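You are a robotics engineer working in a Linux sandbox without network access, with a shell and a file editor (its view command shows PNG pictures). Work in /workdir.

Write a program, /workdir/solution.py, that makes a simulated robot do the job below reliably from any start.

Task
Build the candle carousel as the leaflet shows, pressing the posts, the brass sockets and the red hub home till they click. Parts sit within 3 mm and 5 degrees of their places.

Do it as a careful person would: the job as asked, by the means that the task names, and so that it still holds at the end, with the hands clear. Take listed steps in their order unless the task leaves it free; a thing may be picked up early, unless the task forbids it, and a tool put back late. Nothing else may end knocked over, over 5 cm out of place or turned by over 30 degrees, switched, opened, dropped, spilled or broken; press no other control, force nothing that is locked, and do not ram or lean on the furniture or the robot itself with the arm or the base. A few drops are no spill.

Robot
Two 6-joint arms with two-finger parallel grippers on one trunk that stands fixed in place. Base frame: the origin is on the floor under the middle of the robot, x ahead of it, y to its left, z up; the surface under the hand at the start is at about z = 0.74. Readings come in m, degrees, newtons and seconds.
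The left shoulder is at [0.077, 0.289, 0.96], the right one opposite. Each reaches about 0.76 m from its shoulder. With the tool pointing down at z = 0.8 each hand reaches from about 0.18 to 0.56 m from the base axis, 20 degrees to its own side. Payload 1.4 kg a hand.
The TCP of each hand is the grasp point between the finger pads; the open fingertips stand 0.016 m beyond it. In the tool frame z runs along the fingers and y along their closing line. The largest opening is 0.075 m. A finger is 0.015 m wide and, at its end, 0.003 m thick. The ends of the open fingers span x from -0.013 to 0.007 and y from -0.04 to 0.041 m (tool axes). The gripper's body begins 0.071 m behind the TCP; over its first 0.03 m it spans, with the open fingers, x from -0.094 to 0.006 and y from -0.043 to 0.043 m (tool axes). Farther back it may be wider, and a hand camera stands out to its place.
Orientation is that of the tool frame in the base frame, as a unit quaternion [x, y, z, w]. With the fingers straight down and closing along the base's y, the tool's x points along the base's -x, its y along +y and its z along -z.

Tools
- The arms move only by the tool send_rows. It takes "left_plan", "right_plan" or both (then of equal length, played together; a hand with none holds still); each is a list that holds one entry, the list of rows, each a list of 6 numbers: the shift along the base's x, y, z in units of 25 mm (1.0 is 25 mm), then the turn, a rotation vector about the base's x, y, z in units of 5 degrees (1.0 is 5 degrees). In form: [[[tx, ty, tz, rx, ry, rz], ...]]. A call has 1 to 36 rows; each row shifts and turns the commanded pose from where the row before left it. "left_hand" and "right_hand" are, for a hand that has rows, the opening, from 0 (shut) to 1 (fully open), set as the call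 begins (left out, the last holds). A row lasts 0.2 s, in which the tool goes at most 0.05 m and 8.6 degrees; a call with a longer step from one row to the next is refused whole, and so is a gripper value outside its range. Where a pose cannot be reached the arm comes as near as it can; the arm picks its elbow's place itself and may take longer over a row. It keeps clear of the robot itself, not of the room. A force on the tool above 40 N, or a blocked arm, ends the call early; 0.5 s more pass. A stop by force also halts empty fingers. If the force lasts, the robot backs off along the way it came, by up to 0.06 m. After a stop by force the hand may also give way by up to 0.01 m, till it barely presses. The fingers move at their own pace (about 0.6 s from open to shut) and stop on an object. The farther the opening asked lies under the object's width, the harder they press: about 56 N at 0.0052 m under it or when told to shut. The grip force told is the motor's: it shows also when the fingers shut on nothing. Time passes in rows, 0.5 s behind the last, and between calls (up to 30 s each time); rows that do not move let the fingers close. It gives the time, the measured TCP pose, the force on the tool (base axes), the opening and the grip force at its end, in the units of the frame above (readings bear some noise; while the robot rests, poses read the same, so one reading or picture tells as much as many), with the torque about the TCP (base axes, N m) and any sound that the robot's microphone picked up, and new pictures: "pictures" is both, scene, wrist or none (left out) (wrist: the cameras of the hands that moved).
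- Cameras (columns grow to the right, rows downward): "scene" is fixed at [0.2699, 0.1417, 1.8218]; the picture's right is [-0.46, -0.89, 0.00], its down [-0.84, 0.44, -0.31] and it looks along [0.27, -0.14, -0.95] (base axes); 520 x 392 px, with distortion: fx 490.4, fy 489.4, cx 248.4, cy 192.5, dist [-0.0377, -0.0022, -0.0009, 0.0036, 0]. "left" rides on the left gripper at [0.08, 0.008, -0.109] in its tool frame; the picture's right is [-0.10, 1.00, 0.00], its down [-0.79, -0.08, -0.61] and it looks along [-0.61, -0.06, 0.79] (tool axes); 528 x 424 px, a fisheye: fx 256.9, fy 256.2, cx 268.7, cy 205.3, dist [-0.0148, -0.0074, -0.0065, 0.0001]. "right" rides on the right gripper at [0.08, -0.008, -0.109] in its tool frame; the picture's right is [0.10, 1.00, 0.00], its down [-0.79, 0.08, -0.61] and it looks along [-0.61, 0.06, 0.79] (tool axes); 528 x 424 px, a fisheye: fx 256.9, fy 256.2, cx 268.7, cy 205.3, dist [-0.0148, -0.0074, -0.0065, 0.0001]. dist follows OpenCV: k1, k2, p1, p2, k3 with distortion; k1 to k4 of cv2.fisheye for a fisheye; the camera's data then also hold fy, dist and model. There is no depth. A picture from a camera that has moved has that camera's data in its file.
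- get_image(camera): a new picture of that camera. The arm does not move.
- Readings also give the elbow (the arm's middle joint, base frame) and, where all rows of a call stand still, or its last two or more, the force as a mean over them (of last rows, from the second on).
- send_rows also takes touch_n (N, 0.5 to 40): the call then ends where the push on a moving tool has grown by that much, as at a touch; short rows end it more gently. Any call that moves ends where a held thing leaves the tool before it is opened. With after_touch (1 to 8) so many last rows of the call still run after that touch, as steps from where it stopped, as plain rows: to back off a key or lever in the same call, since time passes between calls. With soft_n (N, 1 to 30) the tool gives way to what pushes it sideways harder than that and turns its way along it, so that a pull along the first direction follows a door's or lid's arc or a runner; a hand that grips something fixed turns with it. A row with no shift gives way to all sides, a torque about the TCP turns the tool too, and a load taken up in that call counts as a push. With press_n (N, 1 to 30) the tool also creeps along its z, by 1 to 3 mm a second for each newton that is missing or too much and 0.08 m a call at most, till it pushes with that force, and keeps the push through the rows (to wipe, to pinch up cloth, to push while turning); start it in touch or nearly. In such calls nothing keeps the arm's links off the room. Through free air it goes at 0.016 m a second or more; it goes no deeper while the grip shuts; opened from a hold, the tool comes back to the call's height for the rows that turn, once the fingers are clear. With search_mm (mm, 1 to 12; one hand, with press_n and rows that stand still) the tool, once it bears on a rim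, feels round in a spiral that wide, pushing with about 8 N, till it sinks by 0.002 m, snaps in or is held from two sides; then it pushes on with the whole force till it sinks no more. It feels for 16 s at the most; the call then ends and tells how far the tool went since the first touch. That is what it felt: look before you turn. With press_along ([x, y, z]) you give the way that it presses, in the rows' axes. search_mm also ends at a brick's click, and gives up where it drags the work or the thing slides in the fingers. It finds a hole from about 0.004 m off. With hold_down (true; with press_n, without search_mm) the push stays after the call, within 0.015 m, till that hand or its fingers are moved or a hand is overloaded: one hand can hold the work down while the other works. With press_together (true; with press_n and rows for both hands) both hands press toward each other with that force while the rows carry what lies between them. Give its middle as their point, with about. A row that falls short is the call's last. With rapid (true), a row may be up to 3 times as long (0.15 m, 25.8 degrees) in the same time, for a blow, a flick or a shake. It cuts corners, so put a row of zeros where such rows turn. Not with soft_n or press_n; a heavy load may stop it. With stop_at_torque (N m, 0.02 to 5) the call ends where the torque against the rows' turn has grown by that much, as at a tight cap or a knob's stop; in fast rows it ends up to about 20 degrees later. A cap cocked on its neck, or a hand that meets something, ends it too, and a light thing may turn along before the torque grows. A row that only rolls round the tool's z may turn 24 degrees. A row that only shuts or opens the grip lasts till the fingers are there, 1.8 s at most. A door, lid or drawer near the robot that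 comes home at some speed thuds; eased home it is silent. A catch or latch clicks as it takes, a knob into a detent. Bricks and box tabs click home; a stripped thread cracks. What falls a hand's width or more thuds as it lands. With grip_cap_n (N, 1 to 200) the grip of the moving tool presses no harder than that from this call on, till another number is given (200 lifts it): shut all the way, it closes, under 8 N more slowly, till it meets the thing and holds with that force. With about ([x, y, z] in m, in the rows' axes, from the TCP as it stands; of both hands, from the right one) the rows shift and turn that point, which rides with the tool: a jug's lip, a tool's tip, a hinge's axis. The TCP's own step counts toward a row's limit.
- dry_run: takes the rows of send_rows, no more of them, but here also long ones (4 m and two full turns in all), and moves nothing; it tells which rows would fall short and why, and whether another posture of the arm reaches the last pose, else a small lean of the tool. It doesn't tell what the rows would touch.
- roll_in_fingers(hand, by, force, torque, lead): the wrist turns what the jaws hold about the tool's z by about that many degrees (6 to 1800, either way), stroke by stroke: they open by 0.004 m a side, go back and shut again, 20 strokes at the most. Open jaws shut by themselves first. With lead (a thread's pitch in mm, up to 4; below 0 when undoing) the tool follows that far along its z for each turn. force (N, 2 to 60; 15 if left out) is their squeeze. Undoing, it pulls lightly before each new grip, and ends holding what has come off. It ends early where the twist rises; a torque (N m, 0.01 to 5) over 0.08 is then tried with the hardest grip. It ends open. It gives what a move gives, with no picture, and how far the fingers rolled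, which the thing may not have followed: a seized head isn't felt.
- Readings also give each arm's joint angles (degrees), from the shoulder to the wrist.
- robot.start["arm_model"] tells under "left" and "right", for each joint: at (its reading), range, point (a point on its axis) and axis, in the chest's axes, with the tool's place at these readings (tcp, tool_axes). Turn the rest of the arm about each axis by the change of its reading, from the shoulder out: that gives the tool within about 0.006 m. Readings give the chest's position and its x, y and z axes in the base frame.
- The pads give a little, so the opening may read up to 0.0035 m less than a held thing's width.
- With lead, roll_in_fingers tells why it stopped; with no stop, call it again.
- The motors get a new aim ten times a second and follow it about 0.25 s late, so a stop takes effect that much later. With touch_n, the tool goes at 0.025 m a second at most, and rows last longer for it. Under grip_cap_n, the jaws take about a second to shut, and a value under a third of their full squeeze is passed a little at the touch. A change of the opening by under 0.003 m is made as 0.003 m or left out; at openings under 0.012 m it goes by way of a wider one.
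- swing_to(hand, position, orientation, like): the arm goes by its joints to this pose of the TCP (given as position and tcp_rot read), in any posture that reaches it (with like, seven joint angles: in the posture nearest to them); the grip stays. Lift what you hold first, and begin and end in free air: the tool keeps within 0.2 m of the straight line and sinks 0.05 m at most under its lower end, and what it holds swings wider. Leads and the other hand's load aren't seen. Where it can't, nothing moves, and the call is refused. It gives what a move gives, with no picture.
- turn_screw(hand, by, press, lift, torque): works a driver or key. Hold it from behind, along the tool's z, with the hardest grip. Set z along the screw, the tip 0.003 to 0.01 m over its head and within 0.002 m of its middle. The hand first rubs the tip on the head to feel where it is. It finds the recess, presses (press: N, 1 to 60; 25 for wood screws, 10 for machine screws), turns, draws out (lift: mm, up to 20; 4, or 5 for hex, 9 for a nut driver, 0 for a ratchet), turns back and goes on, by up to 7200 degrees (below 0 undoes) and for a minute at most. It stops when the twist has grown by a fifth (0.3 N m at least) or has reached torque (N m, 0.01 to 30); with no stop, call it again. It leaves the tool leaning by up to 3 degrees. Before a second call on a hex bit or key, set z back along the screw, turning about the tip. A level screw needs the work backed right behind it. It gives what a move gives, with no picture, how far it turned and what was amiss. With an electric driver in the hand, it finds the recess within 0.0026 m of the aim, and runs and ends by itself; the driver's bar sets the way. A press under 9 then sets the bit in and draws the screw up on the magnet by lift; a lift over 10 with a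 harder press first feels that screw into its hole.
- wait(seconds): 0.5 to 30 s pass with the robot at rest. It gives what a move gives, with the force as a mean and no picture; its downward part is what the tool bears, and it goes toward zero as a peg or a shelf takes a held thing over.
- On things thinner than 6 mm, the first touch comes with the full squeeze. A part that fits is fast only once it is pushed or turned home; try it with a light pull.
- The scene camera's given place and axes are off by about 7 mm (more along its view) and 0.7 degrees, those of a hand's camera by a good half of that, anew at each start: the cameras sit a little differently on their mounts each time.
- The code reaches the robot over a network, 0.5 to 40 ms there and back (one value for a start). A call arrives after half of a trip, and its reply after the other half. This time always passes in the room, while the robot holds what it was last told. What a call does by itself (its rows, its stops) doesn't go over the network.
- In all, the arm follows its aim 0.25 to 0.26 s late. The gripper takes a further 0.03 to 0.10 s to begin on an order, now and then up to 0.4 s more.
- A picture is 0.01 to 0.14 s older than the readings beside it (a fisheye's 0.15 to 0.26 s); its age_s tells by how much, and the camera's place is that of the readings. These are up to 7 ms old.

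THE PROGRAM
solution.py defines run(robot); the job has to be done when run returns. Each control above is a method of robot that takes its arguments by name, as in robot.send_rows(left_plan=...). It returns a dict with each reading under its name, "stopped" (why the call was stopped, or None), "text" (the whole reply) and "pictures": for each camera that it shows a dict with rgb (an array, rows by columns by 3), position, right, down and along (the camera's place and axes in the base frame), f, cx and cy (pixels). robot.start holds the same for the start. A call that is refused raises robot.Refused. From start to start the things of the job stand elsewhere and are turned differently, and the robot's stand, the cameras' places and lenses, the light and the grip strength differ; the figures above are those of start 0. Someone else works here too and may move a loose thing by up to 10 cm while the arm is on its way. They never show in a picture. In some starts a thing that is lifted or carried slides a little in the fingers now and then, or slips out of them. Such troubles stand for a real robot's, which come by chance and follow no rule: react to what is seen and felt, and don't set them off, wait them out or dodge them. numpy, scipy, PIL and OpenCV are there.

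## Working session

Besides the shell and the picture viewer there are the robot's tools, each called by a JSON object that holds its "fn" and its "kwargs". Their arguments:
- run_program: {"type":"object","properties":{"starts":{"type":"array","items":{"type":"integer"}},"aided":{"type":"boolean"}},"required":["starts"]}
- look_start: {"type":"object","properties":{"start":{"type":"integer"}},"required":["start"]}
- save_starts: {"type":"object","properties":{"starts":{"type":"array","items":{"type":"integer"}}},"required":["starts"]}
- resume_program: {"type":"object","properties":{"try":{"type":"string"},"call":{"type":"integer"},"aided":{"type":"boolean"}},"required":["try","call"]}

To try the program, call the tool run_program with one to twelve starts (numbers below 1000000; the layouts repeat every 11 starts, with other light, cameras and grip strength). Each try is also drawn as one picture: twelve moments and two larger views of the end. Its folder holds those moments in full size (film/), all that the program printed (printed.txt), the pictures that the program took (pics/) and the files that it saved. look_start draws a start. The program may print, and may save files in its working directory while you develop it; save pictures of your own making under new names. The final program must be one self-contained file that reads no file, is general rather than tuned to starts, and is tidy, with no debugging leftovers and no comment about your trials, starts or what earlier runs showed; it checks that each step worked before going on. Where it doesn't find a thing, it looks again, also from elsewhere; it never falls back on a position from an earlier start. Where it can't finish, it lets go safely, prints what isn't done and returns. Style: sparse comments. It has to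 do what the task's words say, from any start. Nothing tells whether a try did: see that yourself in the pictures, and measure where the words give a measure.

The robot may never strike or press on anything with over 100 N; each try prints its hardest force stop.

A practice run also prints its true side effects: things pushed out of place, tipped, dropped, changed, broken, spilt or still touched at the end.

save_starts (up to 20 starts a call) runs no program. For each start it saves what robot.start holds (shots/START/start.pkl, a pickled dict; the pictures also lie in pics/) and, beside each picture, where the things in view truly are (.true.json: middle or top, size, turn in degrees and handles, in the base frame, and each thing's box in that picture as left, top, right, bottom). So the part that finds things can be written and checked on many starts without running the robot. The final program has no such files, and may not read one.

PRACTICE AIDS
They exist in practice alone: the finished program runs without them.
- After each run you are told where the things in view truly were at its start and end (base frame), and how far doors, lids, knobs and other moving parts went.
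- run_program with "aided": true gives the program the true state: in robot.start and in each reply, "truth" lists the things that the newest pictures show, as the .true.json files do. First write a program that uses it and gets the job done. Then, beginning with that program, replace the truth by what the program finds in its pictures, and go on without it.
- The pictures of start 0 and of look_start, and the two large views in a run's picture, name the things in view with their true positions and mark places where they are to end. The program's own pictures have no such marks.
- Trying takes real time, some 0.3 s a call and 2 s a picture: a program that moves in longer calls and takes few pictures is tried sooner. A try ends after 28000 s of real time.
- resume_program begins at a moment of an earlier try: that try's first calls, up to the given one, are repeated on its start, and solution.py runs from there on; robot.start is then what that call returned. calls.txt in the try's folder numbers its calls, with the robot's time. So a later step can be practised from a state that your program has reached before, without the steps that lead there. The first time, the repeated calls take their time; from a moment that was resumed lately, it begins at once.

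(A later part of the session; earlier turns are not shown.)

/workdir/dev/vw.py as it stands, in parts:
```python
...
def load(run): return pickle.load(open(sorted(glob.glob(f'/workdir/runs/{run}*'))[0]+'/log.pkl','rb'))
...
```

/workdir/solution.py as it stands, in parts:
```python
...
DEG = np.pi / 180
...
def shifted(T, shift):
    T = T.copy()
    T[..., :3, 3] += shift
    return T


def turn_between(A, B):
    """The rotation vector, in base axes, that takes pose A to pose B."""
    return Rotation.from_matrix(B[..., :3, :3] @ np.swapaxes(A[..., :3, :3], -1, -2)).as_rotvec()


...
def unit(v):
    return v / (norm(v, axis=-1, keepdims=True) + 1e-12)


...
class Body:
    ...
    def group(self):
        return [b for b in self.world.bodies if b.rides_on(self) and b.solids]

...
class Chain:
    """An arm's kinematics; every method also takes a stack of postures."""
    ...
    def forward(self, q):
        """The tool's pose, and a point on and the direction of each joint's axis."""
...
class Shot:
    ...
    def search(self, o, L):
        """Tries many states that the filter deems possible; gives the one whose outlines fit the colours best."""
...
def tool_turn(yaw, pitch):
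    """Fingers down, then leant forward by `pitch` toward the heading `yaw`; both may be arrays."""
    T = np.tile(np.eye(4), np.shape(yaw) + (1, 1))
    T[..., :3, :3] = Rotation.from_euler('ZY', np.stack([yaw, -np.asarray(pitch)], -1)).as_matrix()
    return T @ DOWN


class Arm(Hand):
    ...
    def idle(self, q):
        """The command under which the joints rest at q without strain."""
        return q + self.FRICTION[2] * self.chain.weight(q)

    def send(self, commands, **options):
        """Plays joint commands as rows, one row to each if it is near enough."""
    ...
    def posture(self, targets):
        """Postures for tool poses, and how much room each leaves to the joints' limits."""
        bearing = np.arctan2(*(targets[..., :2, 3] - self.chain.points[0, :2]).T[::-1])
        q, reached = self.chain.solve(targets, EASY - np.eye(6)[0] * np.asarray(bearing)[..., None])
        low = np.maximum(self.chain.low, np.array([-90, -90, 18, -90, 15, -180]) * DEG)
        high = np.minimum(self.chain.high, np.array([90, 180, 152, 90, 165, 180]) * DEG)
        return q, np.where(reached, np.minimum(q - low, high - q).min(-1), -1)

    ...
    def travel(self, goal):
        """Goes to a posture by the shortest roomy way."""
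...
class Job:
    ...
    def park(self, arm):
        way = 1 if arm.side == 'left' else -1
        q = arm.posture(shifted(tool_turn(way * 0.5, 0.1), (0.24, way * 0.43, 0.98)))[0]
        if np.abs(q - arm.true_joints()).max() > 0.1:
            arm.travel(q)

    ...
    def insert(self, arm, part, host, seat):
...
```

```bash
cd /workdir/dev; cat > t22.py <<'E'
import sys,pickle,glob,numpy as np,re
sys.path.insert(0,'/workdir')
import solution as S
np.set_printoptions(precision=3,suppress=True,linewidth=200)
for d in sorted(glob.glob('/workdir/runs/0[12]*')):
    try: log=pickle.load(open(d+'/log.pkl','rb'))
    except Exception: continue
    st=log[0][2]
    if 'arm_model' not in st: continue
    for i,(n,k,rep) in enumerate(log):
        if 'text' in rep and i>0 and "would meet" in rep['text']:
            t=rep['text']; m=re.search(r'\(row \d+: ([^)]*)\)',t)
            s='right' if 'right_plan' in k else 'left'
            ch=S.Chain(st['arm_model'][s],np.array(st['chest position']))
            q=np.array(rep[s+'_joint angles'])[S.Chain.JOINTS]*S.DEG
            T,p,a=ch.forward(q)
            print(d[-11:],i,s,m.group(1)[14:] if m else '', 'j4',p[3],'j5',p[4],'tcp',T[:3,3], (q/S.DEG).round())
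print(st['arm_model']['right'])
E
python3 t22.py | cut -c1-260 | head -70
```

```text
/016_start0 478 right meet the robot's body; short by 0.005 m and 0.0 degrees j4 [ 0.18  -0.209  1.021] j5 [ 0.246 -0.159  1.005] tcp [ 0.327 -0.142  0.839] [ 37.  -4. 161. -28. 106.  16.]
/017_start1 241 right meet the other arm; short by 0.024 m and 5.0 degrees j4 [0.339 0.039 1.009] j5 [0.383 0.092 0.962] tcp [0.477 0.012 0.828] [ 50.  49.  84.  19. 149.  57.]
/019_start4 431 right meet the robot's body; short by 0.008 m and 2.0 degrees j4 [ 0.289 -0.14   0.988] j5 [ 0.353 -0.095  0.958] tcp [ 0.414 -0.102  0.783] [ 35.  26. 133. -20. 109.  19.]
023_start31 423 right meet the robot's body; short by 0.003 m and 0.0 degrees j4 [ 0.227 -0.189  1.044] j5 [ 0.287 -0.149  1.   ] tcp [ 0.326 -0.18   0.822] [ 34.   1. 148.  -0. 114.  28.]
023_start31 439 right meet the robot's body; short by 0.012 m and 2.0 degrees j4 [ 0.247 -0.128  0.99 ] j5 [ 0.304 -0.076  0.958] tcp [ 0.375 -0.094  0.788] [ 42.  22. 139. -21. 118.  28.]
023_start31 441 right meet the robot's body; short by 0.02 m and 5.0 degrees j4 [ 0.246 -0.13   1.011] j5 [ 0.3   -0.081  0.97 ] tcp [ 0.35  -0.105  0.794] [ 42.  17. 139.  -9. 115.  29.]
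023_start31 443 right meet the robot's body; short by 0.022 m and 4.0 degrees j4 [ 0.242 -0.135  1.038] j5 [ 0.289 -0.092  0.984] tcp [ 0.315 -0.139  0.807] [ 42.  11. 139.   8. 116.  29.]
023_start33 487 right meet the robot's body; short by 0.013 m and 3.0 degrees j4 [ 0.255 -0.116  0.994] j5 [ 0.301 -0.073  0.939] tcp [ 0.358 -0.14   0.781] [ 43.  24. 136.  -0. 134.  62.]
023_start33 491 right meet the robot's body; short by 0.031 m and 5.0 degrees j4 [ 0.257 -0.122  1.01 ] j5 [ 0.301 -0.082  0.951] tcp [ 0.339 -0.139  0.783] [ 42.  20. 136.   7. 127.  62.]
023_start33 493 right meet the robot's body; short by 0.021 m and 3.0 degrees j4 [ 0.251 -0.123  1.028] j5 [ 0.292 -0.086  0.965] tcp [ 0.316 -0.147  0.796] [ 43.  16. 136.  16. 124.  62.]
023_start34 455 right meet the robot's body; short by 0.012 m and 2.0 degrees j4 [ 0.25  -0.108  1.002] j5 [ 0.302 -0.055  0.963] tcp [ 0.372 -0.091  0.796] [ 45.  22. 135. -11. 126.  39.]
023_start34 457 right meet the robot's body; short by 0.024 m and 5.0 degrees j4 [ 0.246 -0.112  1.02 ] j5 [ 0.29  -0.067  0.966] tcp [ 0.328 -0.121  0.794] [ 45.  18. 136.   6. 122.  39.]
023_start34 508 right meet the robot's body; short by 0.013 m and 3.0 degrees j4 [ 0.258 -0.102  1.012] j5 [ 0.307 -0.053  0.965] tcp [ 0.363 -0.093  0.795] [ 45.  22. 132.  -2. 124.  44.]
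023_start35 229 right meet the robot's body; short by 0.005 m and 1.0 degrees j4 [0.248 0.026 1.061] j5 [0.268 0.061 0.987] tcp [ 0.314 -0.028  0.838] [ 60.  31. 102.  47. 133.  71.]
023_start36 469 right meet the robot's body; short by 0.006 m and 1.0 degrees j4 [ 0.256 -0.131  1.   ] j5 [ 0.314 -0.082  0.965] tcp [ 0.371 -0.096  0.789] [ 41.  21. 138. -16. 114.  29.]
023_start36 471 right meet the robot's body; short by 0.021 m and 5.0 degrees j4 [ 0.251 -0.135  1.018] j5 [ 0.3   -0.092  0.964] tcp [ 0.319 -0.129  0.784] [ 41.  16. 138.   3. 111.  30.]
023_start36 486 right meet the robot's body; short by 0.013 m and 3.0 degrees j4 [ 0.253 -0.129  1.004] j5 [ 0.309 -0.08   0.966] tcp [ 0.362 -0.097  0.79 ] [ 42.  20. 138. -12. 115.  33.]
023_start36 489 right meet the robot's body; short by 0.017 m and 3.0 degrees j4 [ 0.25  -0.132  1.02 ] j5 [ 0.299 -0.089  0.967] tcp [ 0.32  -0.126  0.787] [ 41.  16. 138.   3. 112.  33.]
023_start37 431 right meet the robot's body; short by 0.005 m and 1.0 degrees j4 [ 0.266 -0.136  0.991] j5 [ 0.327 -0.087  0.96 ] tcp [ 0.384 -0.09   0.783] [ 38.  24. 137. -20. 108.  19.]
023_start38 444 right meet the robot's body; short by 0.011 m and 2.0 degrees j4 [ 0.26  -0.145  0.982] j5 [ 0.322 -0.097  0.953] tcp [ 0.388 -0.107  0.78 ] [ 38.  24. 140. -26. 111.  17.]
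023_start38 445 right meet the robot's body; short by 0.008 m and 2.0 degrees j4 [ 0.259 -0.146  0.979] j5 [ 0.321 -0.098  0.948] tcp [ 0.383 -0.112  0.774] [ 38.  25. 140. -25. 111.  16.]
023_start38 447 right meet the robot's body; short by 0.03 m and 4.0 degrees j4 [ 0.257 -0.147  0.998] j5 [ 0.316 -0.102  0.958] tcp [ 0.358 -0.123  0.778] [ 38.  20. 140. -14. 109.  17.]
023_start38 450 right meet the robot's body; short by 0.017 m and 3.0 degrees j4 [ 0.227 -0.173  1.039] j5 [ 0.276 -0.137  0.981] tcp [ 0.285 -0.193  0.804] [ 37.   4. 147.  11. 112.  18.]
023_start39 472 right meet the robot's body; short by 0.004 m and 1.0 degrees j4 [ 0.264 -0.144  0.999] j5 [ 0.327 -0.096  0.97 ] tcp [ 0.388 -0.097  0.795] [ 37.  21. 138. -21. 109.  22.]
023_start39 474 right meet the robot's body; short by 0.014 m and 3.0 degrees j4 [ 0.26  -0.148  0.99 ] j5 [ 0.323 -0.1    0.961] tcp [ 0.384 -0.098  0.786] [ 37.  22. 140. -24. 108.  23.]
023_start39 478 right meet the robot's body; short by 0.021 m and 4.0 degrees j4 [ 0.257 -0.148  1.01 ] j5 [ 0.316 -0.103  0.971] tcp [ 0.354 -0.11   0.789] [ 38.  17. 140. -11. 106.  24.]
023_start39 480 right meet the robot's body; short by 0.006 m and 1.0 degrees j4 [ 0.256 -0.149  1.03 ] j5 [ 0.312 -0.106  0.985] tcp [ 0.339 -0.12   0.803] [ 38.  13. 139.  -2. 106.  24.]
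023_start40 276 right meet the robot's body; short by 0.006 m and 0.0 degrees j4 [ 0.195 -0.107  1.04 ] j5 [ 0.24  -0.042  1.012] tcp [ 0.327 -0.048  0.85 ] [ 55.   9. 141. -12. 124.  31.]
023_start40 421 right meet the robot's body; short by 0.009 m and 2.0 degrees j4 [ 0.26  -0.121  0.999] j5 [ 0.316 -0.072  0.96 ] tcp [ 0.368 -0.09   0.784] [ 42.  23. 136. -13. 114.  28.]
023_start40 424 right meet the robot's body; short by 0.026 m and 5.0 degrees j4 [ 0.257 -0.125  1.017] j5 [ 0.304 -0.083  0.962] tcp [ 0.32  -0.121  0.782] [ 42.  18. 136.   4. 111.  28.]
023_start40 437 right meet the robot's body; short by 0.01 m and 2.0 degrees j4 [ 0.255 -0.12   1.002] j5 [ 0.309 -0.07   0.962] tcp [ 0.359 -0.09   0.785] [ 43.  22. 136. -11. 114.  30.]
023_start40 439 right meet the robot's body; short by 0.024 m and 4.0 degrees j4 [ 0.253 -0.123  1.017] j5 [ 0.3   -0.079  0.963] tcp [ 0.318 -0.118  0.783] [ 42.  18. 136.   4. 111.  30.]
023_start41 423 right meet the robot's body; short by 0.006 m and 1.0 degrees j4 [ 0.258 -0.136  0.989] j5 [ 0.319 -0.086  0.96 ] tcp [ 0.379 -0.086  0.784] [ 40.  23. 139. -23. 108.  19.]
023_start41 425 right meet the robot's body; short by 0.011 m and 2.0 degrees j4 [ 0.255 -0.139  0.982] j5 [ 0.316 -0.089  0.954] tcp [ 0.379 -0.086  0.779] [ 40.  24. 140. -26. 108.  19.]
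{'at': [-40.87, 22.52, 0.0, 81.52, 74.67, 90.53, -39.95], 'range': [[-148.0, 173.0], [-88.0, 118.0], [0.0, 0.0], [2.0, 175.0], [-88.0, 88.0], [2.0, 178.0], [-118.0, 118.0]], 'point': [[0.06, -0.3, -0.0409], [0.0751, -0.3131, 0.0], [0.0751, -0.3131, 0.0], [0.15
```

View /workdir/runs/023_start36/film.png

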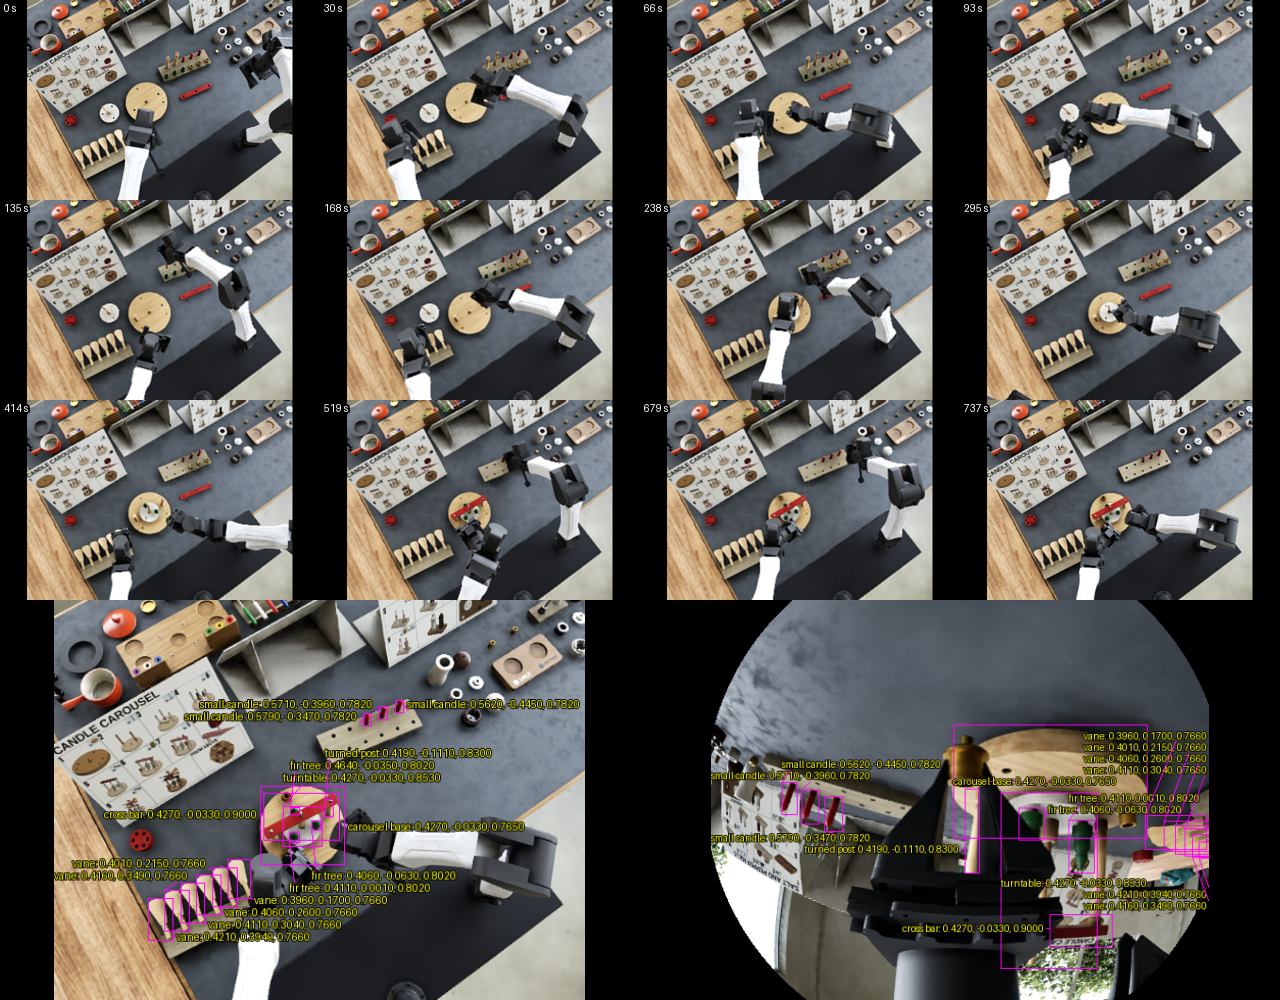

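```bash
cd /workdir; cp solution.py /tmp/sol_keep.py; cat > dev/exp6.py <<'E'

def run(robot):
    import pickle, re
    job = Job(robot); out = []
    rng = np.random.default_rng(1)
    for side, sg in (('right', -1), ('left', 1)):
        arm = job.arms[side]
        job.park(arm.other)
        arm.travel(arm.posture(shifted(tool_turn(-sg * 0.3, 0.4), (0.36, sg * 0.17, 0.95)))[0])
        arm.send(arm.idle(arm.q)[None])
        T0 = arm.chain.forward(arm.command)[0]
        for n in range(170 if side == 'right' else 90):
            y = sg * rng.uniform(-0.08, 0.45); x = rng.uniform(0.36, 0.44); z = rng.uniform(0.76, 0.95) if n % 2 else rng.uniform(0.75, 0.82)
            T = shifted(tool_turn(np.arctan2(y - sg * 0.3, x - 0.06) + rng.uniform(-0.9, 0.9), rng.uniform(0, 1.1)), (x, y, z))
            if arm.posture(T)[1] < 0: continue
            d = unit(np.array([-1, rng.normal(0, 0.3), -abs(rng.normal(0, 0.15))])) * 0.006
            rows = [np.r_[(T[:3, 3] - T0[:3, 3]) / 0.025, turn_between(T0, T) / (5 * DEG)].tolist()] + [np.r_[d / 0.025, 0, 0, 0].tolist()] * 35
            try:
                r = robot.dry_run(**{side + '_plan': [rows]})
            except robot.Refused as e:
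                print(e); continue
            out.append((side, T, d, r['text'], {k: v for k, v in r.items() if k not in ('pictures', 'truth', 'text')}))
        job.park(arm)
    pickle.dump((robot.start['arm_model'], out), open('dry.pkl', 'wb'))
    print(len(out)); print(out[0][3][:900]); print(out[1][3][:900])
E
cat src/[1-9]*.py dev/exp6.py > solution.py
```

```text
(no output)
```

{"fn": "run_program", "kwargs": {"starts": [0], "aided": true}}

```text
start 0: the program ran to its end; ended at 29 s after 244 calls; force stops 0; side effects: none; picture: runs/024_start0/film.png
truly, at the start (base frame, m): carousel base middle [0.484, -0.053, 0.765], turned -90.0 degrees; turntable middle [0.603, 0.161, 0.825], turned -97.0 degrees; fir tree middle [0.532, -0.232, 0.785], turned 1.0 degrees; small candle middle [0.586, -0.356, 0.782], turned 1.0 degrees; fir tree middle [0.533, -0.282, 0.785], turned 1.0 degrees; small candle middle [0.587, -0.406, 0.782], turned 1.0 degrees; fir tree middle [0.533, -0.332, 0.785], turned 1.0 degrees; small candle middle [0.587, -0.456, 0.782], turned 1.0 degrees; cross bar middle [0.385, -0.33, 0.746], turned -100.0 degrees; vane middle [0.473, 0.332, 0.766], turned -12.0 degrees; vane middle [0.463, 0.288, 0.766], turned -12.0 degrees; vane middle [0.453, 0.244, 0.766], turned -12.0 degrees; vane middle [0.444, 0.2, 0.766], turned -12.0 degrees; vane middle [0.434, 0.156, 0.766], turned -12.0 degrees; vane middle [0.424, 0.112, 0.766], turned -12.0 degrees; turned post middle [0.584, -0.256, 0.828], turned 1.0 degrees
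truly, at the end (base frame, m): carousel base middle [0.484, -0.053, 0.765], turned -90.0 degrees; turntable middle [0.603, 0.161, 0.825], turned -97.0 degrees; fir tree middle [0.532, -0.232, 0.785], turned 1.0 degrees; small candle middle [0.586, -0.356, 0.782], turned 1.0 degrees; fir tree middle [0.533, -0.282, 0.785], turned 1.0 degrees; small candle middle [0.587, -0.406, 0.782], turned 1.0 degrees; fir tree middle [0.533, -0.332, 0.785], turned 1.0 degrees; small candle middle [0.587, -0.456, 0.782], turned 1.0 degrees; cross bar middle [0.385, -0.33, 0.746], turned -100.0 degrees; vane middle [0.473, 0.332, 0.766], turned -12.0 degrees; vane middle [0.463, 0.288, 0.766], turned -12.0 degrees; vane middle [0.453, 0.244, 0.766], turned -12.0 degrees; vane middle [0.444, 0.2, 0.766], turned -12.0 degrees; vane middle [0.434, 0.156, 0.766], turned -12.0 degrees; vane middle [0.424, 0.112, 0.766], turned -12.0 degrees; turned post middle [0.584, -0.256, 0.828], turned 1.0 degrees
237
every row is in reach
right hand would fall short: row 27, 28, 29, 30, 31, 32, 33, 34, 35, 36 (row 27: the arm would meet the robot's body; short by 0.009 m and 0.0 degrees; no clear posture reaches the last pose from here)
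```

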